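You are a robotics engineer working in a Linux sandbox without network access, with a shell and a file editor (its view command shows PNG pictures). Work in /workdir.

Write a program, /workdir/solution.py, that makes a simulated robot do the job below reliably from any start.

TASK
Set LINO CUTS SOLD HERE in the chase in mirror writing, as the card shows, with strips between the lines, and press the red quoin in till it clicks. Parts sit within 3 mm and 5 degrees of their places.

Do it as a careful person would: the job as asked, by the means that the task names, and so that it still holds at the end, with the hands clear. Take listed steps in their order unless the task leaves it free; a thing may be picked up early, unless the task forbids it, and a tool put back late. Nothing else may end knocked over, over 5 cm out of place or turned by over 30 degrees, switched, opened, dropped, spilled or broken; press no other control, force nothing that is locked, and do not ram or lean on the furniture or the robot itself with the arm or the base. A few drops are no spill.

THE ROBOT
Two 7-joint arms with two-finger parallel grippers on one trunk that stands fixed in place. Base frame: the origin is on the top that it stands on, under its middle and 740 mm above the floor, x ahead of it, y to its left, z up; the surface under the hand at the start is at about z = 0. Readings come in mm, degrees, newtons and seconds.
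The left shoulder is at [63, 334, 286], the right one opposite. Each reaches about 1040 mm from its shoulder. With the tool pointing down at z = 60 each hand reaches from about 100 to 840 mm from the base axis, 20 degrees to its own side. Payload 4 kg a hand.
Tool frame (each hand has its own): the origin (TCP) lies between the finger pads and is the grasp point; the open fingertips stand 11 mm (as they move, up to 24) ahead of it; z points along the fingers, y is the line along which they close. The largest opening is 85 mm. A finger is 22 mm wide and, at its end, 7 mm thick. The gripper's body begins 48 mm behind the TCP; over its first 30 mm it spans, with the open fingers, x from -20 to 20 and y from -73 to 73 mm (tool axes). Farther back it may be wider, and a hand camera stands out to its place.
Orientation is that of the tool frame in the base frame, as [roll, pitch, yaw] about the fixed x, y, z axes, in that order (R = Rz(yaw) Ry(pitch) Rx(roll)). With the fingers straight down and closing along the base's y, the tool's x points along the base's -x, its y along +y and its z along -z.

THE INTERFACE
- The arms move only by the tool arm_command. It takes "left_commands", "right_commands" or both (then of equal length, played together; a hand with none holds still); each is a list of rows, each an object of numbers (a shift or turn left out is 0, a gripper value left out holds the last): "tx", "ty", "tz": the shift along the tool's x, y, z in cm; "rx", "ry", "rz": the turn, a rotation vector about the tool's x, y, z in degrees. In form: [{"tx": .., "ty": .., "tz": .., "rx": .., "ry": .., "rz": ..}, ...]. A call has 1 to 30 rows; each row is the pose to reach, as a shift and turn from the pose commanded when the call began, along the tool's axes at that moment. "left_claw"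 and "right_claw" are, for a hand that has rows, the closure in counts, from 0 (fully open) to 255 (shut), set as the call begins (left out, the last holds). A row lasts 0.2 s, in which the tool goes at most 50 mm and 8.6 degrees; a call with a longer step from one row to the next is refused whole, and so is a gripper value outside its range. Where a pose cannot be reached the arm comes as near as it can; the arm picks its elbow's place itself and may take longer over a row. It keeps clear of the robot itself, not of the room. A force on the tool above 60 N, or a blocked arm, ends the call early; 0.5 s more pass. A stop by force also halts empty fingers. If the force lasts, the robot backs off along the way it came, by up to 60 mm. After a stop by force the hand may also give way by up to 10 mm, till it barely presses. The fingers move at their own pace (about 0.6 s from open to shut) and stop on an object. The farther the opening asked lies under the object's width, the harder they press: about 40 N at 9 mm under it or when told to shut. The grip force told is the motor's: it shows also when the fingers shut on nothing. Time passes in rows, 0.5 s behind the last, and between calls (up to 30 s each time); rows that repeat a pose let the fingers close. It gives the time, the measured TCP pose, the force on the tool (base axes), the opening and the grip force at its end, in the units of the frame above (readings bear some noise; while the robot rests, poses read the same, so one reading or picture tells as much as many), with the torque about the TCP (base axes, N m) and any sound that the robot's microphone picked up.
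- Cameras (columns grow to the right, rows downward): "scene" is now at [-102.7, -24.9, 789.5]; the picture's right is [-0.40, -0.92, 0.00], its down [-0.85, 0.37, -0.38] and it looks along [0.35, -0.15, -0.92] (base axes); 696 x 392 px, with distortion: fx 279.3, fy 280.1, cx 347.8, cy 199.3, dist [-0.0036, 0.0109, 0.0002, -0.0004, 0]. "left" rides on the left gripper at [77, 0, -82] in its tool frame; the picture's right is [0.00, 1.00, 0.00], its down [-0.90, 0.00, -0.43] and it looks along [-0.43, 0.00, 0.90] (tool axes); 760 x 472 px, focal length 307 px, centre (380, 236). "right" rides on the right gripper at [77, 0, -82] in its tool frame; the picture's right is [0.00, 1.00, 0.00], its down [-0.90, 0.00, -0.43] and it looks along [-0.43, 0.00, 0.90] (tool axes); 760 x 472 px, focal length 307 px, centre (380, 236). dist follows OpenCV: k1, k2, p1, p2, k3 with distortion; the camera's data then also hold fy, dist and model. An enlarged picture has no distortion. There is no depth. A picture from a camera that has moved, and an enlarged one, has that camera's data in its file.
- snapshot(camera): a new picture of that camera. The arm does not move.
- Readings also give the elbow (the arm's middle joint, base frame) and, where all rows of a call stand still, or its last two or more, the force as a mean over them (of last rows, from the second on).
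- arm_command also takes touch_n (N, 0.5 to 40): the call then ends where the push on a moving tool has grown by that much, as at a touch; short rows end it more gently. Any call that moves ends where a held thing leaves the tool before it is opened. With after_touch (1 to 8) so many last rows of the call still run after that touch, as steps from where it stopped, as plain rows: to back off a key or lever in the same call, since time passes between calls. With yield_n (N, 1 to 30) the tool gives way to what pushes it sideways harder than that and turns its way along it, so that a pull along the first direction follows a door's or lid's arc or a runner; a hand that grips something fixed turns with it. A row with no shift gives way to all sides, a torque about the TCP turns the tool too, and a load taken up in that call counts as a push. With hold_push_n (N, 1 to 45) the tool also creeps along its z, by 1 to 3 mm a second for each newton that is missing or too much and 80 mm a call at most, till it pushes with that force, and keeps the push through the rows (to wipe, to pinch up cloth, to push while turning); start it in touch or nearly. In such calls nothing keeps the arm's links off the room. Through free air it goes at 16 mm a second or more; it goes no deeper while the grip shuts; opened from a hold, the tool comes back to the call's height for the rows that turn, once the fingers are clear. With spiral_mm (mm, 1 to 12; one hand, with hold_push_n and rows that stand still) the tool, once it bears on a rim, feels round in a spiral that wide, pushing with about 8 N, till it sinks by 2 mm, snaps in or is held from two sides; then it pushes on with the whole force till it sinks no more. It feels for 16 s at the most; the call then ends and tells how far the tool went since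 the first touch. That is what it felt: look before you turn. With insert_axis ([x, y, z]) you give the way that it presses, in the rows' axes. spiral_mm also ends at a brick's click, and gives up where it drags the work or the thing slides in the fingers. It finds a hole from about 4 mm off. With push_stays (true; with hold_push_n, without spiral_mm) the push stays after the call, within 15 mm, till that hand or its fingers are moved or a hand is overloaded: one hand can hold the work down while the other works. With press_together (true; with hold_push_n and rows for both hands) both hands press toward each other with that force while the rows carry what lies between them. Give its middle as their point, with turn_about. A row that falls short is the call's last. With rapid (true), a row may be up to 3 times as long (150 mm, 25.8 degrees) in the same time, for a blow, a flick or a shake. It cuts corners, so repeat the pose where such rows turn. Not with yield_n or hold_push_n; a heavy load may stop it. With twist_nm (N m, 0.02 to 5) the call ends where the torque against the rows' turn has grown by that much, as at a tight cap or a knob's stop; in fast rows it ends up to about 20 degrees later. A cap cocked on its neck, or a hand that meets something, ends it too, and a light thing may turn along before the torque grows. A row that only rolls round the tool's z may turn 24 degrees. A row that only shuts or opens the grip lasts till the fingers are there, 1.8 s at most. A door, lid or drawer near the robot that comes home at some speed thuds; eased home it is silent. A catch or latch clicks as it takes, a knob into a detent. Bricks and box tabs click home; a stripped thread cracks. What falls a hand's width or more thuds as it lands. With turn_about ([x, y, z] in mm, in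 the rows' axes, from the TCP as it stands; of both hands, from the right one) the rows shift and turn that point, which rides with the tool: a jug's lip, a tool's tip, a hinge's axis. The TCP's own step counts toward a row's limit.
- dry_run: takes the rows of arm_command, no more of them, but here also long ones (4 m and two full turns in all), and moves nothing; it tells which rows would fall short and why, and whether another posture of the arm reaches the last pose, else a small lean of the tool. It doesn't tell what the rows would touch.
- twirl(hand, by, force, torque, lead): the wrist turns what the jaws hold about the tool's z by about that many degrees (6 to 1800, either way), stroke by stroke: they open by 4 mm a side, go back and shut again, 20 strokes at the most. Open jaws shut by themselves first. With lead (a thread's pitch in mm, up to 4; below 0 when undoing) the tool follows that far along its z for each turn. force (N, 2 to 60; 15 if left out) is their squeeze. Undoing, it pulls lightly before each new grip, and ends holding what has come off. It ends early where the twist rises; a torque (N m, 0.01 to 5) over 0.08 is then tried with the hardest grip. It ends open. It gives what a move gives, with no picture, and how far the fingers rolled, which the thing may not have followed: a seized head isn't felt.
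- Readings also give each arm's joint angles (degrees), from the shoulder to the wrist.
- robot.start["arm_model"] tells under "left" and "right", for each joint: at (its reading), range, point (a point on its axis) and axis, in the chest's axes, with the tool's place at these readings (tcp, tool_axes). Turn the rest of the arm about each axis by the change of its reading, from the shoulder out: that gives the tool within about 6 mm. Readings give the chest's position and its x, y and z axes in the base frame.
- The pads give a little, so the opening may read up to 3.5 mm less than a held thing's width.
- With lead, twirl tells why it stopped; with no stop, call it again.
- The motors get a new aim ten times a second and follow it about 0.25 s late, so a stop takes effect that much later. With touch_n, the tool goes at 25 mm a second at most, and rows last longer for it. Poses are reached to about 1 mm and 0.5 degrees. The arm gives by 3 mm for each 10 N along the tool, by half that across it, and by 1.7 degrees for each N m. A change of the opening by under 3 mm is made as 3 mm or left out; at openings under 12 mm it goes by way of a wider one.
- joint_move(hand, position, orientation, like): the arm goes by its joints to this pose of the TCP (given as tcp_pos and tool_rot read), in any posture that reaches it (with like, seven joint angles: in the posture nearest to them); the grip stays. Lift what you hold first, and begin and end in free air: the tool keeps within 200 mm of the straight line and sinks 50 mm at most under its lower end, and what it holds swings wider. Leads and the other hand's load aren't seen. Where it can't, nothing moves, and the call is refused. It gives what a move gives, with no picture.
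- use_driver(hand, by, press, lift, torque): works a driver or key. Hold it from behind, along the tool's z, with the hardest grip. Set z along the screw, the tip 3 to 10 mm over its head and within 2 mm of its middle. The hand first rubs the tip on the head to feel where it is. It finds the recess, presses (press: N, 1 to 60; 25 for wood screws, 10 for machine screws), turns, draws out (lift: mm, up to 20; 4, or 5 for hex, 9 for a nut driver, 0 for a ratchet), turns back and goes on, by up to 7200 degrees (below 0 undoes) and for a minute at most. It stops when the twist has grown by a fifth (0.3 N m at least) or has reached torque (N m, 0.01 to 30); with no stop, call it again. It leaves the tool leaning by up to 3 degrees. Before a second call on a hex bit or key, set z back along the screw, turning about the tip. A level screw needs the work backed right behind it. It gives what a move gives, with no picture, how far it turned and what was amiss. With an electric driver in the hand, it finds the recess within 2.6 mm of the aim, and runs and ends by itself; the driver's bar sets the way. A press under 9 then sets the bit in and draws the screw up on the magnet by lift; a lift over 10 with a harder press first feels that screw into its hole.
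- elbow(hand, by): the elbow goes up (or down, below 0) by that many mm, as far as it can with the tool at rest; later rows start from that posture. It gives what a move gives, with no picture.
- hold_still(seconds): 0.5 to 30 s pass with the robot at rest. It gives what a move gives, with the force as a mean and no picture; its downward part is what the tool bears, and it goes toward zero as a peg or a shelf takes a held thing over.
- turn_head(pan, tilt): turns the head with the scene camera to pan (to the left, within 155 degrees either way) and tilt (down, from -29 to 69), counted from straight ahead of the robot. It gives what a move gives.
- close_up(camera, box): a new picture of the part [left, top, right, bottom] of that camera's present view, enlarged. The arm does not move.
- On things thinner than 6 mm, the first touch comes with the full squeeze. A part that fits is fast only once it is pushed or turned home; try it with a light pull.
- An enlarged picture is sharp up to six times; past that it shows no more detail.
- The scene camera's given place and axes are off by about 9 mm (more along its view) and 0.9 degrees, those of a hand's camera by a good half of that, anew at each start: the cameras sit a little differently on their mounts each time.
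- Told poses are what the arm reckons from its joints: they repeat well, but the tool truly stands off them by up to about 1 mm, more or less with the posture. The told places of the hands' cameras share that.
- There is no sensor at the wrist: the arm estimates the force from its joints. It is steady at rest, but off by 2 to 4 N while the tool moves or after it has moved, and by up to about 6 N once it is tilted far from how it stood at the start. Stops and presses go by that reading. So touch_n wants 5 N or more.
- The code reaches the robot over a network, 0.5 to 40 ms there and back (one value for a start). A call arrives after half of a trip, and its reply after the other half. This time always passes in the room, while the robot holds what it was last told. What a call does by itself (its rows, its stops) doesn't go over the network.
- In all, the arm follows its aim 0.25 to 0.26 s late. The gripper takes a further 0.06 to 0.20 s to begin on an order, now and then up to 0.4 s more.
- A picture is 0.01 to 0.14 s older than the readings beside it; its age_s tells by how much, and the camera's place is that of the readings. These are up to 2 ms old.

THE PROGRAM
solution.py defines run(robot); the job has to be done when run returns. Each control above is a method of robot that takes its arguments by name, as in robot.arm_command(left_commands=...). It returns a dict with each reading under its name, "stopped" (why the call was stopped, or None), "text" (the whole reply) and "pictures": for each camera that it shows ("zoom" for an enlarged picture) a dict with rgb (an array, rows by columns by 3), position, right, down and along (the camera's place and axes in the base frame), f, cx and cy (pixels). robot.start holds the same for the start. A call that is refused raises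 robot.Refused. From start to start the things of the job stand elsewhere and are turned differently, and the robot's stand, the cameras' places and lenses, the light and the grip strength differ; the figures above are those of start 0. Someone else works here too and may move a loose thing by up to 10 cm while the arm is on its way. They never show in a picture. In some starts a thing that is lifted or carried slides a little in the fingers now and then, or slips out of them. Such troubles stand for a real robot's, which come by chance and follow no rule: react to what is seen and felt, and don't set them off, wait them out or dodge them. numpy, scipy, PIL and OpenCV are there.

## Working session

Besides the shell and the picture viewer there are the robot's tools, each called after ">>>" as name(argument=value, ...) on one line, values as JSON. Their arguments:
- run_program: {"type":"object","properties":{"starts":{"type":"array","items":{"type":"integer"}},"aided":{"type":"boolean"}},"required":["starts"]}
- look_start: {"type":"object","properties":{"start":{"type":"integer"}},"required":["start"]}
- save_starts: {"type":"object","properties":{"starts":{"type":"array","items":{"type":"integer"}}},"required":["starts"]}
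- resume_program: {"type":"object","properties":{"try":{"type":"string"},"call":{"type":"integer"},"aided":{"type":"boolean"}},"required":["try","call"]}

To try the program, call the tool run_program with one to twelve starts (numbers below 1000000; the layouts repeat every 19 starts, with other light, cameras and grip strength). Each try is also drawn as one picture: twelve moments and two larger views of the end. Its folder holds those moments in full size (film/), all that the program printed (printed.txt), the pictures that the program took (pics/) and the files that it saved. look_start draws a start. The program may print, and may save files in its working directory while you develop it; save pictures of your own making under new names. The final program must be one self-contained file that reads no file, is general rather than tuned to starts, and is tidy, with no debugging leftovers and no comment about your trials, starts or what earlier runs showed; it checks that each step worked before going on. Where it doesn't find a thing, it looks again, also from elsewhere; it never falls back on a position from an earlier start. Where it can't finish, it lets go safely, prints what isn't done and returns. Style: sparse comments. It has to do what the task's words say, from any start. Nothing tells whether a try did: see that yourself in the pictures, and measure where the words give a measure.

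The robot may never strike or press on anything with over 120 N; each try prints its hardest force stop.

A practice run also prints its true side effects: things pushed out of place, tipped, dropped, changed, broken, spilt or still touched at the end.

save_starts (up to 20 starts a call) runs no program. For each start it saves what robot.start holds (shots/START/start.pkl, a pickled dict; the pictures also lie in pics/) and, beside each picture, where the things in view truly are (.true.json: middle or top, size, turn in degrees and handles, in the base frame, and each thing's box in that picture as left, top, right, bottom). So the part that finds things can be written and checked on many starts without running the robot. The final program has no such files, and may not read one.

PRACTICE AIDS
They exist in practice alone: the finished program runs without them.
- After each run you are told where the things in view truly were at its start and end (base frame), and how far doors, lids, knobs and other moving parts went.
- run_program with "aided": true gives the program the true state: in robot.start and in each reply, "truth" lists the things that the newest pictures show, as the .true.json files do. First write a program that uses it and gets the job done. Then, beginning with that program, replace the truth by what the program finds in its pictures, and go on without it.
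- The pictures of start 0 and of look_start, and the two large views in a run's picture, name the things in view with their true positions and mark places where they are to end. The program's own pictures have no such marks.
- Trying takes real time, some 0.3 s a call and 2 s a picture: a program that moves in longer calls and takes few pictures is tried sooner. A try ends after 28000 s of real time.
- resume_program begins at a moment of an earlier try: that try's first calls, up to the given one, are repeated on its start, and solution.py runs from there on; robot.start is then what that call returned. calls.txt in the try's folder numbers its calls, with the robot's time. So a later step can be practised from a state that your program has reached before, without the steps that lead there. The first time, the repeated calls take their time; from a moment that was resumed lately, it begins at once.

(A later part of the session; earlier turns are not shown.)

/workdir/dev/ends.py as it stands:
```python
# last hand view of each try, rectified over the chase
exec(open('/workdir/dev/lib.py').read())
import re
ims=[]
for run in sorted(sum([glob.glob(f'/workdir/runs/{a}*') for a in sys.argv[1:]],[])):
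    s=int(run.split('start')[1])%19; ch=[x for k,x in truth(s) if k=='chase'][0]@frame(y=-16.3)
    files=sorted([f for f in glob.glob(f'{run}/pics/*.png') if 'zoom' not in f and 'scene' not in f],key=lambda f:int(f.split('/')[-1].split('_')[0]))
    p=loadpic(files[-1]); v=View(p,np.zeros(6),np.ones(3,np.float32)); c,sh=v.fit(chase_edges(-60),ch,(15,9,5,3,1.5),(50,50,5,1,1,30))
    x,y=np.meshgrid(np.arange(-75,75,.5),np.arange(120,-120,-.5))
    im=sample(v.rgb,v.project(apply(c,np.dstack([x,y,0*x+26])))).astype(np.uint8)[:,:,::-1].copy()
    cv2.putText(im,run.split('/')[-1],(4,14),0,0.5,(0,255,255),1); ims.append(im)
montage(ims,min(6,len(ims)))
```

View /workdir/runs/062_start513/film.png

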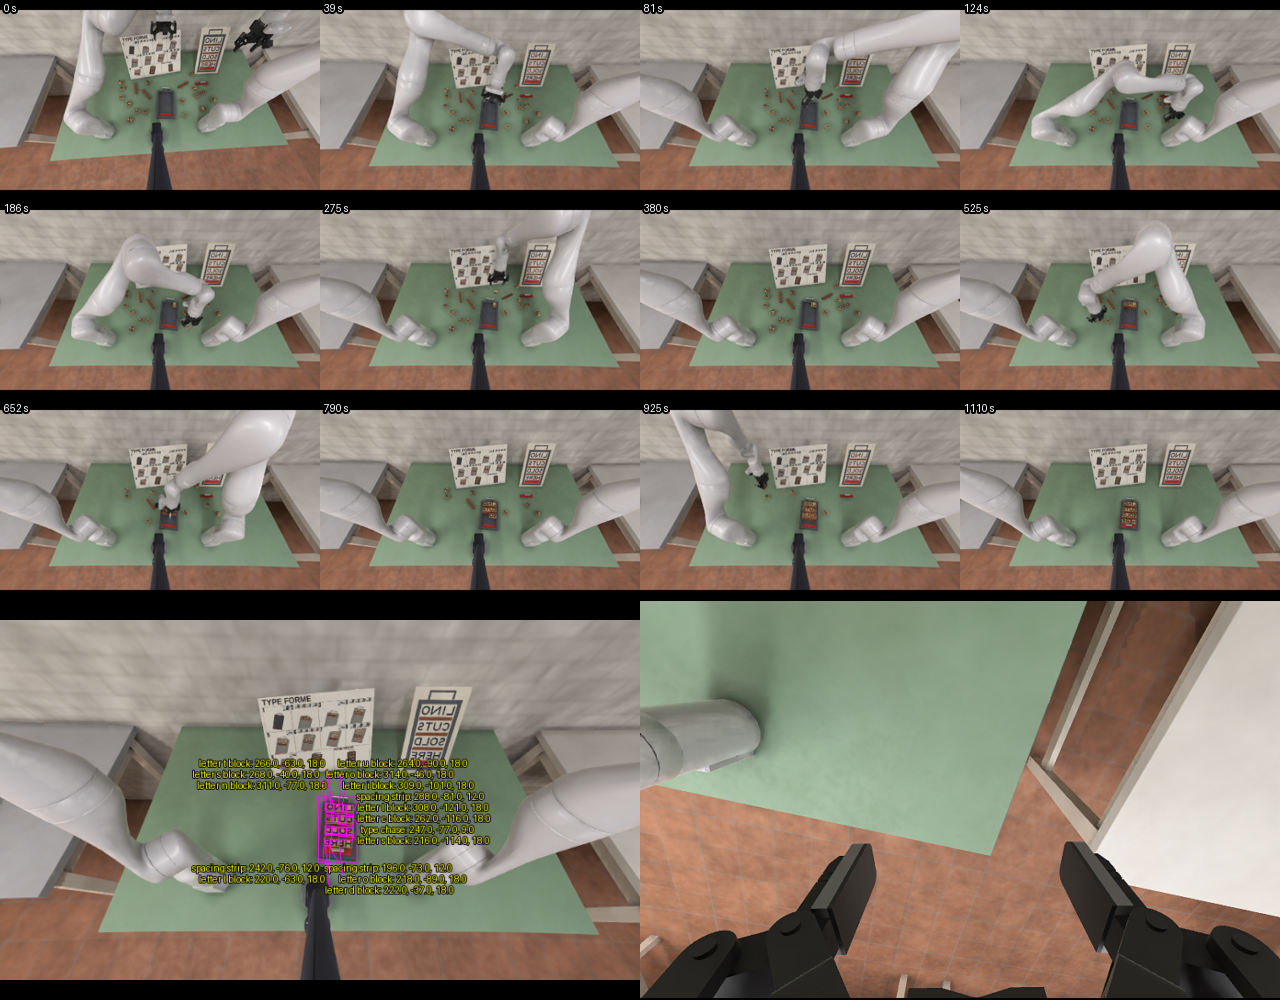

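View /workdir/runs/062_start513/pics/639_right.png

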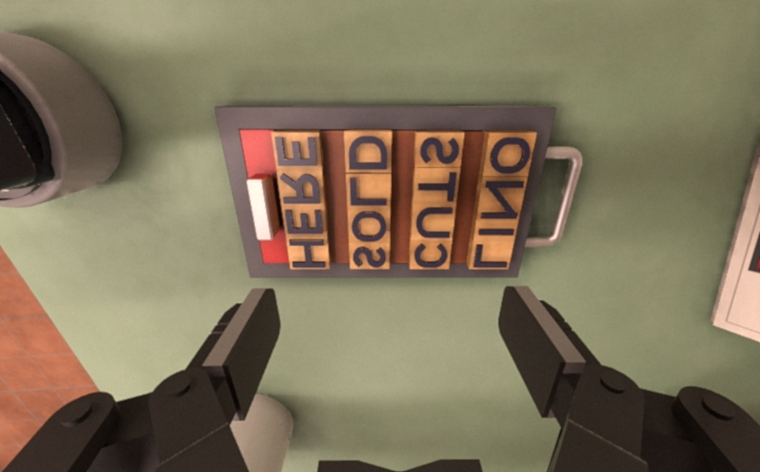

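>>> run_program(starts=[524,525,526,527,528,529,530,531,532,533,534,535])

```text
start 524: the program ran to its end; ended at 1076 s after 589 calls; force stops 0; side effects: none; picture: runs/063_start524/film.png
truly, at the start (base frame, mm): type chase middle [316.0, -100.0, 9.0], turned -90.0 degrees; letter l block middle [155.0, 5.0, 12.0], turned -91.0 degrees; letter i block middle [305.0, -450.0, 12.0], turned 156.0 degrees; letter n block middle [445.0, 11.0, 12.0], turned 97.0 degrees; letter o block middle [353.0, -298.0, 12.0], turned 44.0 degrees; spacing strip middle [359.0, 52.0, 6.0], turned -55.0 degrees; letter c block middle [262.0, 93.0, 12.0], turned -98.0 degrees; letter u block middle [383.0, 146.0, 12.0], turned 178.0 degrees; letter t block middle [162.0, -270.0, 12.0], turned -123.0 degrees; letter s block middle [463.0, 166.0, 12.0], turned -89.0 degrees; spacing strip middle [276.0, 210.0, 6.0], turned -178.0 degrees; letter s block middle [139.0, 259.0, 12.0], turned -93.0 degrees; letter l block middle [434.0, -201.0, 12.0], turned -39.0 degrees; letter d block middle [201.0, -219.0, 12.0], turned -84.0 degrees; spacing strip middle [289.0, -249.0, 6.0], turned -92.0 degrees; letter h block middle [169.0, 50.0, 12.0], turned -88.0 degrees
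truly, at the end (base frame, mm): type chase middle [316.0, -100.0, 9.0], turned -90.0 degrees; letter l block middle [289.0, -89.0, 18.0], turned -90.0 degrees; letter i block middle [381.0, -119.0, 18.0], turned -90.0 degrees; letter n block middle [381.0, -95.0, 18.0], turned -90.0 degrees; letter o block middle [381.0, -65.0, 18.0], turned -90.0 degrees; spacing strip middle [358.0, -101.0, 12.0], turned 90.0 degrees; letter c block middle [335.0, -138.0, 18.0], turned -90.0 degrees; letter u block middle [335.0, -112.0, 18.0], turned -90.0 degrees; letter t block middle [335.0, -85.0, 18.0], turned -90.0 degrees; letter s block middle [335.0, -61.0, 18.0], turned 90.0 degrees; spacing strip middle [266.0, -101.0, 12.0], turned 90.0 degrees; letter s block middle [289.0, -140.0, 18.0], turned 90.0 degrees; letter o block middle [289.0, -115.0, 18.0], turned 90.0 degrees; letter l block middle [381.0, -139.0, 18.0], turned -90.0 degrees; letter d block middle [289.0, -64.0, 18.0], turned -90.0 degrees; spacing strip middle [312.0, -101.0, 12.0], turned -90.0 degrees
Trying again: the S slipped out of the fingers.
Done: the lines are set and the quoin has clicked in.

start 525: the program ran to its end; ended at 1149 s after 685 calls; force stops 0; side effects: none; picture: runs/063_start525/film.png
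truly, at the start (base frame, mm): type chase middle [501.0, 19.0, 9.0], turned 0.0 degrees; letter l block middle [891.0, 101.0, 12.0], turned 2.0 degrees; letter i block middle [668.0, 120.0, 12.0], turned 86.0 degrees; letter n block middle [432.0, -225.0, 12.0], turned 87.0 degrees; letter o block middle [871.0, -107.0, 12.0], turned -73.0 degrees; spacing strip middle [349.0, 42.0, 6.0], turned -173.0 degrees; letter c block middle [182.0, -88.0, 12.0], turned -91.0 degrees; letter u block middle [245.0, 56.0, 12.0], turned 94.0 degrees; letter t block middle [730.0, -84.0, 12.0], turned 14.0 degrees; letter s block middle [455.0, -146.0, 12.0], turned -13.0 degrees; spacing strip middle [215.0, -25.0, 6.0], turned -33.0 degrees; letter s block middle [190.0, 56.0, 12.0], turned 135.0 degrees; letter o block middle [614.0, -127.0, 12.0], turned -174.0 degrees; letter l block middle [292.0, -16.0, 12.0], turned 164.0 degrees; letter d block middle [600.0, -43.0, 12.0], turned -100.0 degrees; spacing strip middle [664.0, 50.0, 6.0], turned 12.0 degrees
truly, at the end (base frame, mm): type chase middle [501.0, 19.0, 9.0], turned 0.0 degrees; letter l block middle [489.0, -9.0, 18.0], turned 0.0 degrees; letter i block middle [519.0, 83.0, 18.0], turned 0.0 degrees; letter n block middle [495.0, 83.0, 18.0], turned 0.0 degrees; letter o block middle [515.0, -9.0, 18.0], turned -180.0 degrees; spacing strip middle [501.0, 60.0, 12.0], turned -180.0 degrees; letter c block middle [539.0, 37.0, 18.0], turned 0.0 degrees; letter u block middle [512.0, 37.0, 18.0], turned 0.0 degrees; letter t block middle [486.0, 37.0, 18.0], turned 0.0 degrees; letter s block middle [540.0, -9.0, 18.0], turned -180.0 degrees; spacing strip middle [501.0, 14.0, 12.0], turned -180.0 degrees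; letter s block middle [462.0, 37.0, 18.0], turned -180.0 degrees; letter o block middle [465.0, 83.0, 18.0], turned -180.0 degrees; letter l block middle [539.0, 83.0, 18.0], turned 0.0 degrees; letter d block middle [464.0, -9.0, 18.0], turned 0.0 degrees; spacing strip middle [501.0, -32.0, 12.0], turned 0.0 degrees
Trying again: the L slipped out of the fingers.
Trying again: the O slipped out of the fingers.
Trying again: the H slipped out of the fingers.
Done: the lines are set and the quoin has clicked in.

start 526: the program ran to its end; ended at 1176 s after 701 calls; force stops 0; side effects: none; picture: runs/063_start526/film.png
truly, at the start (base frame, mm): type chase middle [444.0, -205.0, 9.0], turned -42.0 degrees; letter l block middle [217.0, -173.0, 12.0], turned -28.0 degrees; letter i block middle [600.0, -241.0, 12.0], turned 96.0 degrees; letter n block middle [205.0, -44.0, 12.0], turned -153.0 degrees; letter o block middle [401.0, -525.0, 12.0], turned -80.0 degrees; spacing strip middle [291.0, -46.0, 6.0], turned -41.0 degrees; letter c block middle [198.0, -355.0, 12.0], turned 169.0 degrees; letter u block middle [293.0, 38.0, 12.0], turned -3.0 degrees; letter t block middle [466.0, -333.0, 12.0], turned -63.0 degrees; letter s block middle [362.0, -107.0, 12.0], turned 15.0 degrees; spacing strip middle [261.0, 109.0, 6.0], turned -169.0 degrees; letter s block middle [276.0, -353.0, 12.0], turned -32.0 degrees; letter o block middle [684.0, -566.0, 12.0], turned -132.0 degrees; letter l block middle [595.0, -592.0, 12.0], turned -78.0 degrees; letter d block middle [513.0, -517.0, 12.0], turned 50.0 degrees; spacing strip middle [583.0, -300.0, 6.0], turned -43.0 degrees
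truly, at the end (base frame, mm): type chase middle [444.0, -205.0, 9.0], turned -42.0 degrees; letter l block middle [417.0, -218.0, 18.0], turned -42.0 degrees; letter i block middle [500.0, -169.0, 18.0], turned -42.0 degrees; letter n block middle [482.0, -153.0, 18.0], turned 138.0 degrees; letter o block middle [459.0, -133.0, 18.0], turned 138.0 degrees; spacing strip middle [411.0, -243.0, 12.0], turned -42.0 degrees; letter c block middle [484.0, -216.0, 18.0], turned -42.0 degrees; letter u block middle [465.0, -199.0, 18.0], turned -42.0 degrees; letter t block middle [445.0, -181.0, 18.0], turned -42.0 degrees; letter s block middle [427.0, -165.0, 18.0], turned 138.0 degrees; spacing strip middle [472.0, -174.0, 12.0], turned 138.0 degrees; letter s block middle [455.0, -252.0, 18.0], turned 138.0 degrees; letter o block middle [436.0, -235.0, 18.0], turned 138.0 degrees; letter l block middle [515.0, -182.0, 18.0], turned -42.0 degrees; letter d block middle [398.0, -201.0, 18.0], turned -42.0 degrees; spacing strip middle [441.0, -209.0, 12.0], turned 138.0 degrees
Trying again: the O slipped out of the fingers.
Trying again: the S slipped out of the fingers.
Trying again: the S slipped out of the fingers.
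Trying again: the O slipped out of the fingers.
Done: the lines are set and the quoin has clicked in.

start 527: the program ran to its end; ended at 1168 s after 616 calls; force stops 0; side effects: none; picture: runs/063_start527/film.png
truly, at the start (base frame, mm): type chase middle [266.0, 150.0, 9.0], turned -90.0 degrees; letter l block middle [180.0, -117.0, 12.0], turned 114.0 degrees; letter i block middle [235.0, -120.0, 12.0], turned 131.0 degrees; letter n block middle [317.0, 390.0, 12.0], turned 147.0 degrees; letter o block middle [256.0, -242.0, 12.0], turned 110.0 degrees; spacing strip middle [324.0, 280.0, 6.0], turned -124.0 degrees; letter c block middle [200.0, -8.0, 12.0], turned 73.0 degrees; letter u block middle [281.0, 551.0, 12.0], turned 129.0 degrees; letter t block middle [398.0, -146.0, 12.0], turned 96.0 degrees; letter s block middle [419.0, 318.0, 12.0], turned 125.0 degrees; spacing strip middle [322.0, 467.0, 6.0], turned 145.0 degrees; letter s block middle [239.0, 262.0, 12.0], turned 155.0 degrees; letter o block middle [228.0, 40.0, 12.0], turned -82.0 degrees; letter l block middle [114.0, -24.0, 12.0], turned -99.0 degrees; letter d block middle [154.0, -181.0, 12.0], turned 83.0 degrees; spacing strip middle [278.0, -36.0, 6.0], turned -98.0 degrees
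truly, at the end (base frame, mm): type chase middle [266.0, 150.0, 9.0], turned -90.0 degrees; letter l block middle [331.0, 111.0, 18.0], turned -90.0 degrees; letter i block middle [331.0, 131.0, 18.0], turned -90.0 degrees; letter n block middle [331.0, 155.0, 18.0], turned -90.0 degrees; letter o block middle [239.0, 136.0, 18.0], turned -90.0 degrees; spacing strip middle [308.0, 150.0, 12.0], turned -90.0 degrees; letter c block middle [285.0, 112.0, 18.0], turned -90.0 degrees; letter u block middle [285.0, 138.0, 18.0], turned -90.0 degrees; letter t block middle [285.0, 165.0, 18.0], turned -90.0 degrees; letter s block middle [239.0, 110.0, 18.0], turned -90.0 degrees; spacing strip middle [216.0, 150.0, 12.0], turned -90.0 degrees; letter s block middle [285.0, 188.0, 18.0], turned -90.0 degrees; letter o block middle [331.0, 186.0, 18.0], turned -90.0 degrees; letter l block middle [239.0, 162.0, 18.0], turned -90.0 degrees; letter d block middle [239.0, 187.0, 18.0], turned -90.0 degrees; spacing strip middle [262.0, 150.0, 12.0], turned 90.0 degrees
Trying again: the D slipped out of the fingers.
Trying again: the strip slipped out of the fingers.
Done: the lines are set and the quoin has clicked in.

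start 528: the program ran to its end; ended at 2170 s after 1055 calls; force stops 0; side effects: none; picture: runs/063_start528/film.png
truly, at the start (base frame, mm): type chase middle [340.0, -153.0, 9.0], turned -90.0 degrees; letter i block middle [226.0, -257.0, 12.0], turned -148.0 degrees; letter n block middle [266.0, 2.0, 12.0], turned 138.0 degrees; letter o block middle [248.0, -375.0, 12.0], turned -44.0 degrees; spacing strip middle [361.0, 31.0, 6.0], turned -102.0 degrees; letter c block middle [119.0, -127.0, 12.0], turned 79.0 degrees; letter u block middle [223.0, 61.0, 12.0], turned -102.0 degrees; letter t block middle [444.0, -273.0, 12.0], turned -120.0 degrees; letter s block middle [174.0, 134.0, 12.0], turned 152.0 degrees; spacing strip middle [382.0, 175.0, 6.0], turned 60.0 degrees; letter s block middle [205.0, 258.0, 12.0], turned -124.0 degrees; letter o block middle [331.0, -567.0, 12.0], turned 122.0 degrees; letter l block middle [457.0, -52.0, 12.0], turned -48.0 degrees; letter d block middle [345.0, -263.0, 12.0], turned 19.0 degrees; spacing strip middle [393.0, -289.0, 6.0], turned -93.0 degrees; letter h block middle [442.0, 37.0, 12.0], turned 80.0 degrees
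truly, at the end (base frame, mm): type chase middle [292.0, -111.0, 9.0], turned -88.0 degrees; letter l block middle [264.0, -100.0, 18.0], turned -88.0 degrees; letter i block middle [357.0, -127.0, 18.0], turned 92.0 degrees; letter n block middle [356.0, -103.0, 18.0], turned 92.0 degrees; letter o block middle [265.0, -126.0, 18.0], turned 92.0 degrees; spacing strip middle [333.0, -109.0, 12.0], turned 92.0 degrees; letter c block middle [311.0, -148.0, 18.0], turned -88.0 degrees; letter u block middle [310.0, -122.0, 18.0], turned -88.0 degrees; letter t block middle [309.0, -95.0, 18.0], turned -88.0 degrees; letter s block middle [309.0, -71.0, 18.0], turned -88.0 degrees; spacing strip middle [287.0, -111.0, 12.0], turned -88.0 degrees; letter s block middle [265.0, -151.0, 18.0], turned 92.0 degrees; letter o block middle [355.0, -73.0, 18.0], turned -88.0 degrees; letter l block middle [357.0, -147.0, 18.0], turned -88.0 degrees; letter d block middle [263.0, -75.0, 18.0], turned -88.0 degrees; spacing strip middle [241.0, -113.0, 12.0], turned 92.0 degrees
Trying again: the chase was moved while it was measured.
Trying again: the quoin does not click in.
Trying again: the quoin does not click in.
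Trying again: the quoin does not click in.
Trying again: the quoin does not click in.
Trying again: the quoin does not click in.
Trying again: the quoin does not click in.
Trying again: the quoin does not click in.
Trying again: the quoin does not click in.
Trying again: the quoin does not click in.
Not done: too many tries have failed. Not in place: quoin.

start 529: the program ran to its end; ended at 1053 s after 570 calls; force stops 0; side effects: none; picture: runs/063_start529/film.png
truly, at the start (base frame, mm): type chase middle [321.0, 138.0, 9.0], turned -97.0 degrees; letter l block middle [190.0, -42.0, 12.0], turned 82.0 degrees; letter i block middle [230.0, -139.0, 12.0], turned 22.0 degrees; letter n block middle [288.0, 293.0, 12.0], turned 9.0 degrees; letter o block middle [315.0, -339.0, 12.0], turned 2.0 degrees; spacing strip middle [360.0, 318.0, 6.0], turned -100.0 degrees; letter c block middle [307.0, 464.0, 12.0], turned -170.0 degrees; letter u block middle [459.0, 261.0, 12.0], turned -40.0 degrees; letter t block middle [188.0, -193.0, 12.0], turned -129.0 degrees; spacing strip middle [437.0, 434.0, 6.0], turned 55.0 degrees; letter s block middle [321.0, 403.0, 12.0], turned -71.0 degrees; letter o block middle [117.0, -139.0, 12.0], turned -111.0 degrees; letter l block middle [285.0, -31.0, 12.0], turned -18.0 degrees; letter d block middle [370.0, -292.0, 12.0], turned -179.0 degrees; spacing strip middle [432.0, -38.0, 6.0], turned 177.0 degrees; letter h block middle [234.0, 363.0, 12.0], turned -91.0 degrees
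truly, at the end (base frame, mm): type chase middle [321.0, 138.0, 9.0], turned -97.0 degrees; letter l block middle [295.0, 153.0, 18.0], turned -97.0 degrees; letter i block middle [383.0, 112.0, 18.0], turned -97.0 degrees; letter n block middle [385.0, 136.0, 18.0], turned -97.0 degrees; letter o block middle [389.0, 166.0, 18.0], turned 83.0 degrees; spacing strip middle [270.0, 144.0, 12.0], turned -97.0 degrees; letter c block middle [335.0, 98.0, 18.0], turned -97.0 degrees; letter u block middle [338.0, 125.0, 18.0], turned -97.0 degrees; letter t block middle [341.0, 151.0, 18.0], turned -97.0 degrees; letter s block middle [289.0, 102.0, 18.0], turned -97.0 degrees; spacing strip middle [316.0, 138.0, 12.0], turned -97.0 degrees; letter s block middle [343.0, 175.0, 18.0], turned 83.0 degrees; letter o block middle [292.0, 127.0, 18.0], turned 83.0 degrees; letter l block middle [380.0, 92.0, 18.0], turned -97.0 degrees; letter d block middle [298.0, 178.0, 18.0], turned -97.0 degrees; spacing strip middle [362.0, 133.0, 12.0], turned -97.0 degrees
Done: the lines are set and the quoin has clicked in.

start 530: the program ran to its end; ended at 1012 s after 579 calls; force stops 0; side effects: none; picture: runs/063_start530/film.png
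truly, at the start (base frame, mm): type chase middle [500.0, 16.0, 9.0], turned 0.0 degrees; letter l block middle [734.0, 116.0, 12.0], turned 24.0 degrees; letter i block middle [816.0, -104.0, 12.0], turned 167.0 degrees; letter n block middle [237.0, 188.0, 12.0], turned -61.0 degrees; letter o block middle [628.0, -135.0, 12.0], turned -157.0 degrees; spacing strip middle [363.0, 97.0, 6.0], turned 10.0 degrees; letter c block middle [322.0, -243.0, 12.0], turned 109.0 degrees; letter u block middle [156.0, -78.0, 12.0], turned -80.0 degrees; letter t block middle [933.0, -63.0, 12.0], turned 95.0 degrees; letter s block middle [252.0, 111.0, 12.0], turned 151.0 degrees; spacing strip middle [246.0, -26.0, 6.0], turned -69.0 degrees; letter s block middle [507.0, -205.0, 12.0], turned 21.0 degrees; letter o block middle [681.0, -36.0, 12.0], turned -80.0 degrees; letter l block middle [344.0, -161.0, 12.0], turned 46.0 degrees; letter d block middle [747.0, -63.0, 12.0], turned -102.0 degrees; spacing strip middle [630.0, 58.0, 6.0], turned -31.0 degrees
truly, at the end (base frame, mm): type chase middle [500.0, 16.0, 9.0], turned 0.0 degrees; letter l block middle [489.0, -11.0, 18.0], turned 0.0 degrees; letter i block middle [519.0, 81.0, 18.0], turned 0.0 degrees; letter n block middle [494.0, 81.0, 18.0], turned 180.0 degrees; letter o block middle [464.0, 81.0, 18.0], turned 180.0 degrees; spacing strip middle [501.0, 58.0, 12.0], turned 0.0 degrees; letter c block middle [538.0, 35.0, 18.0], turned 0.0 degrees; letter u block middle [512.0, 35.0, 18.0], turned 0.0 degrees; letter t block middle [485.0, 35.0, 18.0], turned 0.0 degrees; letter s block middle [540.0, -11.0, 18.0], turned 0.0 degrees; spacing strip middle [501.0, 12.0, 12.0], turned 180.0 degrees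; letter s block middle [462.0, 35.0, 18.0], turned 0.0 degrees; letter o block middle [515.0, -11.0, 18.0], turned 180.0 degrees; letter l block middle [539.0, 81.0, 18.0], turned 0.0 degrees; letter d block middle [464.0, -11.0, 18.0], turned 0.0 degrees; spacing strip middle [500.0, -34.0, 12.0], turned 180.0 degrees
Done: the lines are set and the quoin has clicked in.

start 531: the program ran to its end; ended at 1309 s after 810 calls; force stops 0; side effects: none; picture: runs/063_start531/film.png
truly, at the start (base frame, mm): type chase middle [300.0, -41.0, 9.0], turned -54.0 degrees; letter l block middle [304.0, -367.0, 12.0], turned 47.0 degrees; letter i block middle [508.0, -237.0, 12.0], turned 117.0 degrees; letter n block middle [108.0, -170.0, 12.0], turned -142.0 degrees; letter o block middle [392.0, -455.0, 12.0], turned 97.0 degrees; spacing strip middle [223.0, 96.0, 6.0], turned -45.0 degrees; letter c block middle [80.0, -44.0, 12.0], turned -56.0 degrees; letter u block middle [180.0, 51.0, 12.0], turned -132.0 degrees; letter t block middle [483.0, -78.0, 12.0], turned 82.0 degrees; letter s block middle [107.0, 91.0, 12.0], turned -49.0 degrees; spacing strip middle [179.0, 214.0, 6.0], turned -134.0 degrees; letter s block middle [14.0, 113.0, 12.0], turned -101.0 degrees; letter o block middle [607.0, -175.0, 12.0], turned 57.0 degrees; letter l block middle [342.0, -234.0, 12.0], turned -28.0 degrees; letter d block middle [354.0, -298.0, 12.0], turned 136.0 degrees; spacing strip middle [464.0, -156.0, 6.0], turned -39.0 degrees
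truly, at the end (base frame, mm): type chase middle [300.0, -41.0, 9.0], turned -54.0 degrees; letter l block middle [271.0, -48.0, 18.0], turned -54.0 degrees; letter i block middle [363.0, -18.0, 18.0], turned -54.0 degrees; letter n block middle [349.0, 1.0, 18.0], turned 126.0 degrees; letter o block middle [286.0, -69.0, 18.0], turned -54.0 degrees; spacing strip middle [334.0, -17.0, 12.0], turned 126.0 degrees; letter c block middle [337.0, -61.0, 18.0], turned -54.0 degrees; letter u block middle [322.0, -39.0, 18.0], turned -54.0 degrees; letter t block middle [306.0, -18.0, 18.0], turned -54.0 degrees; letter s block middle [292.0, 2.0, 18.0], turned -54.0 degrees; spacing strip middle [259.0, -70.0, 12.0], turned 126.0 degrees; letter s block middle [301.0, -89.0, 18.0], turned 126.0 degrees; letter o block middle [331.0, 26.0, 18.0], turned -54.0 degrees; letter l block middle [375.0, -34.0, 18.0], turned -54.0 degrees; letter d block middle [256.0, -27.0, 18.0], turned -54.0 degrees; spacing strip middle [297.0, -44.0, 12.0], turned 126.0 degrees
Trying again: the right hand finds no free way.
Done: the lines are set and the quoin has clicked in.

start 532: the program ran to its end; ended at 958 s after 519 calls; force stops 0; side effects: none; picture: runs/063_start532/film.png
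truly, at the start (base frame, mm): type chase middle [247.0, -77.0, 9.0], turned -95.0 degrees; letter l block middle [176.0, -346.0, 12.0], turned -63.0 degrees; letter i block middle [137.0, -196.0, 12.0], turned 11.0 degrees; letter n block middle [124.0, 182.0, 12.0], turned -32.0 degrees; letter o block middle [290.0, -315.0, 12.0], turned -100.0 degrees; spacing strip middle [322.0, 67.0, 6.0], turned 34.0 degrees; letter c block middle [187.0, 132.0, 12.0], turned -141.0 degrees; letter u block middle [247.0, 195.0, 12.0], turned 163.0 degrees; letter t block middle [353.0, -313.0, 12.0], turned -9.0 degrees; letter s block middle [300.0, 253.0, 12.0], turned -160.0 degrees; spacing strip middle [381.0, 151.0, 6.0], turned -170.0 degrees; letter s block middle [178.0, 75.0, 12.0], turned -136.0 degrees; letter o block middle [488.0, -319.0, 12.0], turned 8.0 degrees; letter l block middle [243.0, -437.0, 12.0], turned 101.0 degrees; letter d block middle [314.0, -370.0, 12.0], turned -176.0 degrees; spacing strip middle [391.0, -228.0, 6.0], turned -62.0 degrees
truly, at the end (base frame, mm): type chase middle [247.0, -77.0, 9.0], turned -95.0 degrees; letter l block middle [308.0, -121.0, 18.0], turned -95.0 degrees; letter i block middle [309.0, -101.0, 18.0], turned -95.0 degrees; letter n block middle [311.0, -77.0, 18.0], turned 85.0 degrees; letter o block middle [314.0, -47.0, 18.0], turned 85.0 degrees; spacing strip middle [196.0, -73.0, 12.0], turned -95.0 degrees; letter c block middle [262.0, -116.0, 18.0], turned -95.0 degrees; letter u block middle [264.0, -90.0, 18.0], turned -95.0 degrees; letter t block middle [266.0, -63.0, 18.0], turned -95.0 degrees; letter s block middle [268.0, -40.0, 18.0], turned 85.0 degrees; spacing strip middle [242.0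, -77.0, 12.0], turned 85.0 degrees; letter s block middle [216.0, -114.0, 18.0], turned 85.0 degrees; letter o block middle [218.0, -89.0, 18.0], turned -95.0 degrees; letter l block middle [220.0, -63.0, 18.0], turned -95.0 degrees; letter d block middle [222.0, -38.0, 18.0], turned -95.0 degrees; spacing strip middle [288.0, -81.0, 12.0], turned -95.0 degrees
Done: the lines are set and the quoin has clicked in.

start 533: the program ran to its end; ended at 1323 s after 745 calls; force stops 0; side effects: none; picture: runs/063_start533/film.png
truly, at the start (base frame, mm): type chase middle [323.0, 96.0, 9.0], turned 91.0 degrees; letter l block middle [227.0, 324.0, 12.0], turned 35.0 degrees; letter i block middle [433.0, -51.0, 12.0], turned -5.0 degrees; letter n block middle [425.0, 336.0, 12.0], turned 13.0 degrees; letter o block middle [212.0, -244.0, 12.0], turned 71.0 degrees; spacing strip middle [347.0, 273.0, 6.0], turned -112.0 degrees; letter c block middle [65.0, 203.0, 12.0], turned 103.0 degrees; letter u block middle [425.0, 419.0, 12.0], turned 140.0 degrees; letter t block middle [160.0, 127.0, 12.0], turned -85.0 degrees; letter s block middle [148.0, 226.0, 12.0], turned 73.0 degrees; spacing strip middle [355.0, 432.0, 6.0], turned -75.0 degrees; letter s block middle [197.0, -3.0, 12.0], turned -165.0 degrees; letter o block middle [145.0, -20.0, 12.0], turned -158.0 degrees; letter l block middle [458.0, -120.0, 12.0], turned -24.0 degrees; letter d block middle [435.0, -210.0, 12.0], turned -37.0 degrees; spacing strip middle [335.0, -63.0, 6.0], turned -100.0 degrees
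truly, at the end (base frame, mm): type chase middle [323.0, 96.0, 9.0], turned 91.0 degrees; letter l block middle [258.0, 133.0, 18.0], turned 91.0 degrees; letter i block middle [258.0, 113.0, 18.0], turned -89.0 degrees; letter n block middle [258.0, 89.0, 18.0], turned 91.0 degrees; letter o block middle [259.0, 59.0, 18.0], turned 91.0 degrees; spacing strip middle [327.0, 96.0, 12.0], turned -89.0 degrees; letter c block middle [304.0, 133.0, 18.0], turned 91.0 degrees; letter u block middle [304.0, 107.0, 18.0], turned 91.0 degrees; letter t block middle [305.0, 80.0, 18.0], turned 91.0 degrees; letter s block middle [350.0, 136.0, 18.0], turned 91.0 degrees; spacing strip middle [373.0, 97.0, 12.0], turned -89.0 degrees; letter s block middle [305.0, 56.0, 18.0], turned 91.0 degrees; letter o block middle [350.0, 111.0, 18.0], turned -89.0 degrees; letter l block middle [351.0, 85.0, 18.0], turned 91.0 degrees; letter d block middle [351.0, 60.0, 18.0], turned 91.0 degrees; spacing strip middle [281.0, 95.0, 12.0], turned -89.0 degrees
Trying again: the L slipped out of the fingers.
Trying again: the R slipped out of the fingers.
Trying again: the E slipped out of the fingers.
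Trying again: the quoin slipped out of the fingers.
Done: the lines are set and the quoin has clicked in.

start 534: the program ran to its end; ended at 1120 s after 648 calls; force stops 0; side effects: none; picture: runs/063_start534/film.png
truly, at the start (base frame, mm): type chase middle [507.0, 3.0, 9.0], turned -1.0 degrees; letter l block middle [632.0, 167.0, 12.0], turned 145.0 degrees; letter i block middle [713.0, -114.0, 12.0], turned -79.0 degrees; letter n block middle [344.0, -52.0, 12.0], turned -114.0 degrees; letter o block middle [734.0, -189.0, 12.0], turned 120.0 degrees; spacing strip middle [367.0, 68.0, 6.0], turned 11.0 degrees; letter c block middle [371.0, 144.0, 12.0], turned 125.0 degrees; letter u block middle [366.0, 9.0, 12.0], turned 147.0 degrees; letter t block middle [662.0, -155.0, 12.0], turned -171.0 degrees; letter s block middle [270.0, -6.0, 12.0], turned 120.0 degrees; spacing strip middle [156.0, 107.0, 6.0], turned 136.0 degrees; letter s block middle [238.0, -74.0, 12.0], turned -12.0 degrees; letter o block middle [892.0, 84.0, 12.0], turned 157.0 degrees; letter l block middle [788.0, 1.0, 12.0], turned 15.0 degrees; letter d block middle [644.0, 24.0, 12.0], turned 34.0 degrees; spacing strip middle [647.0, 91.0, 6.0], turned 19.0 degrees
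truly, at the end (base frame, mm): type chase middle [507.0, 3.0, 9.0], turned -1.0 degrees; letter l block middle [547.0, 66.0, 18.0], turned -1.0 degrees; letter i block middle [527.0, 67.0, 18.0], turned 179.0 degrees; letter n block middle [503.0, 67.0, 18.0], turned 179.0 degrees; letter o block middle [472.0, 68.0, 18.0], turned -1.0 degrees; spacing strip middle [508.0, 44.0, 12.0], turned -1.0 degrees; letter c block middle [545.0, 20.0, 18.0], turned -1.0 degrees; letter u block middle [519.0, 21.0, 18.0], turned -1.0 degrees; letter t block middle [492.0, 21.0, 18.0], turned -1.0 degrees; letter s block middle [469.0, 22.0, 18.0], turned 179.0 degrees; spacing strip middle [507.0, -2.0, 12.0], turned -1.0 degrees; letter s block middle [546.0, -26.0, 18.0], turned 179.0 degrees; letter o block middle [521.0, -25.0, 18.0], turned 179.0 degrees; letter l block middle [495.0, -25.0, 18.0], turned -1.0 degrees; letter d block middle [470.0, -24.0, 18.0], turned -1.0 degrees; spacing strip middle [506.0, -48.0, 12.0], turned -1.0 degrees
Done: the lines are set and the quoin has clicked in.

start 535: the program ran to its end; ended at 1329 s after 712 calls; force stops 0; side effects: none; picture: runs/063_start535/film.png
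truly, at the start (base frame, mm): type chase middle [329.0, -248.0, 9.0], turned -90.0 degrees; letter n block middle [147.0, -66.0, 12.0], turned 152.0 degrees; letter o block middle [435.0, -381.0, 12.0], turned -89.0 degrees; spacing strip middle [421.0, -92.0, 6.0], turned 97.0 degrees; letter c block middle [331.0, -117.0, 12.0], turned 22.0 degrees; letter u block middle [176.0, 75.0, 12.0], turned -164.0 degrees; letter t block middle [88.0, -618.0, 12.0], turned 79.0 degrees; letter s block middle [186.0, 6.0, 12.0], turned -165.0 degrees; spacing strip middle [376.0, 38.0, 6.0], turned -120.0 degrees; letter s block middle [113.0, -178.0, 12.0], turned -134.0 degrees; letter o block middle [244.0, -430.0, 12.0], turned -86.0 degrees; letter d block middle [347.0, -506.0, 12.0], turned -78.0 degrees; spacing strip middle [288.0, -353.0, 6.0], turned -163.0 degrees; letter h block middle [149.0, -283.0, 12.0], turned -88.0 degrees; letter r block middle [252.0, -82.0, 12.0], turned -61.0 degrees; letter e block middle [459.0, 99.0, 12.0], turned -126.0 degrees
truly, at the end (base frame, mm): type chase middle [329.0, -248.0, 9.0], turned -90.0 degrees; letter l block middle [301.0, -236.0, 18.0], turned -90.0 degrees; letter i block middle [394.0, -266.0, 18.0], turned 90.0 degrees; letter n block middle [393.0, -242.0, 18.0], turned -90.0 degrees; letter o block middle [393.0, -211.0, 18.0], turned 90.0 degrees; spacing strip middle [324.0, -248.0, 12.0], turned 90.0 degrees; letter c block middle [348.0, -286.0, 18.0], turned -90.0 degrees; letter u block middle [348.0, -259.0, 18.0], turned -90.0 degrees; letter t block middle [347.0, -232.0, 18.0], turned -90.0 degrees; letter s block middle [347.0, -209.0, 18.0], turned -90.0 degrees; spacing strip middle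 [370.0, -248.0, 12.0], turned 90.0 degrees; letter s block middle [302.0, -287.0, 18.0], turned 90.0 degrees; letter o block middle [302.0, -262.0, 18.0], turned -90.0 degrees; letter l block middle [394.0, -286.0, 18.0], turned -90.0 degrees; letter d block middle [301.0, -211.0, 18.0], turned -90.0 degrees; spacing strip middle [278.0, -249.0, 12.0], turned 90.0 degrees
Trying again: the fingers did not close squarely on the C.
Done: the lines are set and the quoin has clicked in.
```

```bash
cd /workdir && python3 dev/ends.py 063; ls dev dev/src; cat runs/063_start528/printed.txt; wc -l runs/063_start528/calls.txt; grep -n "hold_push" runs/063_start528/calls.txt | head -20 | cut -c1-260
```

```text
dev:
base.py
beside.py
build.py
carry.py
col.py
debug.py
drops.py
dump.py
e60.py
e61.py
e62.py
e63.py
e64.py
e65.py
e66.py
e67.py
ed.py
ends.py
fit0.py
fit1.py
fit2.py
forcedrag.py
gl.py
h.py
keen.py
lib.py
m.py
mean.pkl
mock.py
mockall.sh
nosheet.py
oldworld
oldworld2
p.py
quit.py
quoins.pkl
res141.py
res227.py
res369.py
set83.pkl
shift.py
sl.sh
src
src_015
src_016
src_018
src_019
src_020
src_021
src_022pre
src_027
src_028
src_029
src_030
src_032
src_034
src_035
src_040
src_044
src_047
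src_049
src_056
src_058
src_059
src_061
src_062
stats.py
t1.py
t10.py
t100.py
t101.py
t102.py
t103.py
t104.py
t105.py
t106.py
t107.py
t108.py
t109.py
t11.py
t110.py
t111.pkl
t111.py
t112.py
t113.pkl
t113.py
t113_old.pkl
t114.py
t115.py
t116.py
t117.py
t118.py
t119.py
t12.py
t13.py
t14.py
t15.py
t16.py
t2.py
t20.py
t21.py
t22.py
t23.py
t24.py
t25.py
t26.py
t27.py
t28.py
t29.py
t3.py
t30.py
t31.py
t32.py
t33.py
t4.py
t40.py
t41.py
t42.py
t43.py
t44.py
t45.py
t46.py
t47.py
t48.py
t5.py
t50.py
t51.py
t52.py
t53.py
t54.py
t55.py
t56.py
t57.py
t58.py
t59.py
t6.py
t60.py
t61.py
t62.py
t63.py
t64.py
t65.py
t66.py
t67.py
t68.py
t7.py
t70.py
t71.sh
t72.py
t73.py
t74.py
t8.py
t80.py
t81.py
t82.py
t83.py
t84.py
t85.py
t86.py
t87.py
t88.py
t89.py
t9.py
t90.py
t91.py
t92.py
t93.py
t94.py
t95.py
t96.py
t97.py
t98.py
t99.py
v1_debug.py
world0.pkl
world1.pkl
world10.pkl
world11.pkl
world12.pkl
world13.pkl
world14.pkl
world15.pkl
world16.pkl
world17.pkl
world18.pkl
world2.pkl
world3.pkl
world4.pkl
world5.pkl
world6.pkl
world7.pkl
world8.pkl
world9.pkl

dev/src:
a_model.py
b_vision.py
c_room.py
d_arm.py
e_plan.py
f_job.py
Trying again: the chase was moved while it was measured.
Trying again: the quoin does not click in.
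Trying again: the quoin does not click in.
Trying again: the quoin does not click in.
Trying again: the quoin does not click in.
Trying again: the quoin does not click in.
Trying again: the quoin does not click in.
Trying again: the quoin does not click in.
Trying again: the quoin does not click in.
Trying again: the quoin does not click in.
Not done: too many tries have failed. Not in place: quoin.
1055 runs/063_start528/calls.txt
```

View /workdir/pics/a.png

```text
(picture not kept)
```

```bash
cd /workdir && ls runs/063_start528/pics/*.png | sed 's/.*\///' | sort -n | tail -70 | tr '\n' ' '; echo; sed -n '560,680p' runs/063_start528/calls.txt | cut -c1-170
```

```text
759_zoom.png 762_left.png 763_left.png 764_zoom.png 767_scene.png 768_zoom.png 771_left.png 802_scene.png 803_scene.png 804_zoom.png 807_left.png 808_left.png 809_zoom.png 812_scene.png 813_zoom.png 816_left.png 847_scene.png 848_scene.png 849_zoom.png 852_left.png 853_left.png 854_zoom.png 857_scene.png 858_zoom.png 861_left.png 892_scene.png 893_scene.png 894_zoom.png 897_left.png 898_left.png 899_zoom.png 902_scene.png 903_zoom.png 906_left.png 937_scene.png 938_scene.png 939_zoom.png 942_left.png 943_left.png 944_zoom.png 947_scene.png 948_zoom.png 951_left.png 981_scene.png 982_scene.png 983_zoom.png 986_left.png 987_left.png 988_zoom.png 991_scene.png 992_zoom.png 995_left.png 1025_scene.png 1026_scene.png 1027_zoom.png 1030_left.png 1031_left.png 1032_zoom.png 1035_scene.png 1036_zoom.png 1039_left.png 1069_scene.png 1070_scene.png 1071_zoom.png 1074_left.png 1075_left.png 1076_zoom.png 1079_scene.png 1080_zoom.png 1083_left.png 
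560 1007.0 s arm_command
561 1011.2 s arm_command
562 1015.1 s arm_command
563 1019.6 s arm_command
564 1019.6 s snapshot
565 1020.8 s arm_command
566 1022.9 s arm_command
567 1024.4 s arm_command
568 1024.5 s close_up
569 1026.0 s arm_command
570 1029.6 s arm_command
571 1033.2 s arm_command
572 1033.2 s snapshot
573 1033.2 s close_up
574 1034.4 s arm_command
575 1039.2 s arm_command
576 1040.5 s arm_command
577 1041.6 s arm_command
578 1041.6 s snapshot
579 1045.5 s arm_command
580 1045.5 s snapshot
581 1047.6 s arm_command
582 1047.6 s snapshot
583 1052.0 s arm_command
584 1053.2 s elbow
585 1057.5 s arm_command
586 1058.7 s elbow
587 1058.7 s snapshot
588 1061.5 s arm_command
589 1064.0 s arm_command
590 1064.0 s snapshot
591 1077.2 s arm_command
592 1077.2 s snapshot
593 1077.6 s snapshot
594 1087.7 s arm_command
595 1090.4 s arm_command
596 1090.4 s snapshot
597 1091.8 s arm_command
598 1093.9 s arm_command
599 1095.4 s arm_command
600 1096.9 s arm_command
601 1099.7 s arm_command
602 1102.2 s arm_command
603 1103.5 s arm_command
604 1105.5 s arm_command
605 1106.8 s arm_command
606 1108.3 s arm_command
607 1109.7 s arm_command
608 1109.7 s snapshot
609 1111.4 s arm_command
610 1111.4 s snapshot
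611 1114.2 s arm_command
612 1116.9 s arm_command
613 1116.9 s snapshot
614 1121.4 s arm_command
615 1125.7 s arm_command
616 1125.7 s snapshot
617 1138.3 s arm_command
618 1139.5 s elbow
619 1143.2 s arm_command
620 1143.2 s snapshot
621 1147.3 s elbow
622 1148.8 s arm_command
623 1150.3 s arm_command
624 1152.0 s arm_command
625 1153.7 s arm_command
626 1155.2 s arm_command
627 1156.9 s arm_command
628 1158.0 s elbow
629 1159.5 s arm_command
630 1160.5 s elbow
631 1161.8 s arm_command
632 1163.4 s elbow
633 1163.4 s snapshot
634 1164.7 s arm_command
635 1166.8 s arm_command
636 1168.3 s arm_command
637 1169.8 s arm_command
638 1177.6 s arm_command
639 1179.1 s arm_command
640 1180.7 s arm_command
641 1181.5 s elbow
642 1183.0 s arm_command
643 1184.5 s elbow
644 1185.8 s arm_command
645 1187.0 s elbow
646 1188.4 s arm_command
647 1189.2 s elbow
648 1190.5 s arm_command
649 1191.5 s elbow
650 1192.9 s arm_command
651 1194.8 s arm_command
652 1196.1 s arm_command
653 1197.6 s arm_command
654 1198.7 s elbow
655 1200.2 s arm_command
656 1201.0 s elbow
657 1202.7 s arm_command
658 1205.0 s arm_command
659 1207.0 s arm_command
660 1212.3 s arm_command
661 1216.9 s arm_command
662 1216.9 s snapshot
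663 1218.9 s arm_command
664 1221.8 s arm_command
665 1223.5 s arm_command
666 1223.5 s close_up
667 1225.1 s arm_command
668 1229.4 s arm_command
669 1229.5 s snapshot
670 1229.5 s close_up
671 1230.7 s arm_command
672 1234.6 s arm_command
673 1236.4 s arm_command
674 1237.3 s arm_command
675 1239.0 s arm_command
676 1241.5 s arm_command
677 1244.5 s arm_command
678 1247.4 s arm_command
679 1250.3 s arm_command
680 1253.2 s arm_command
```

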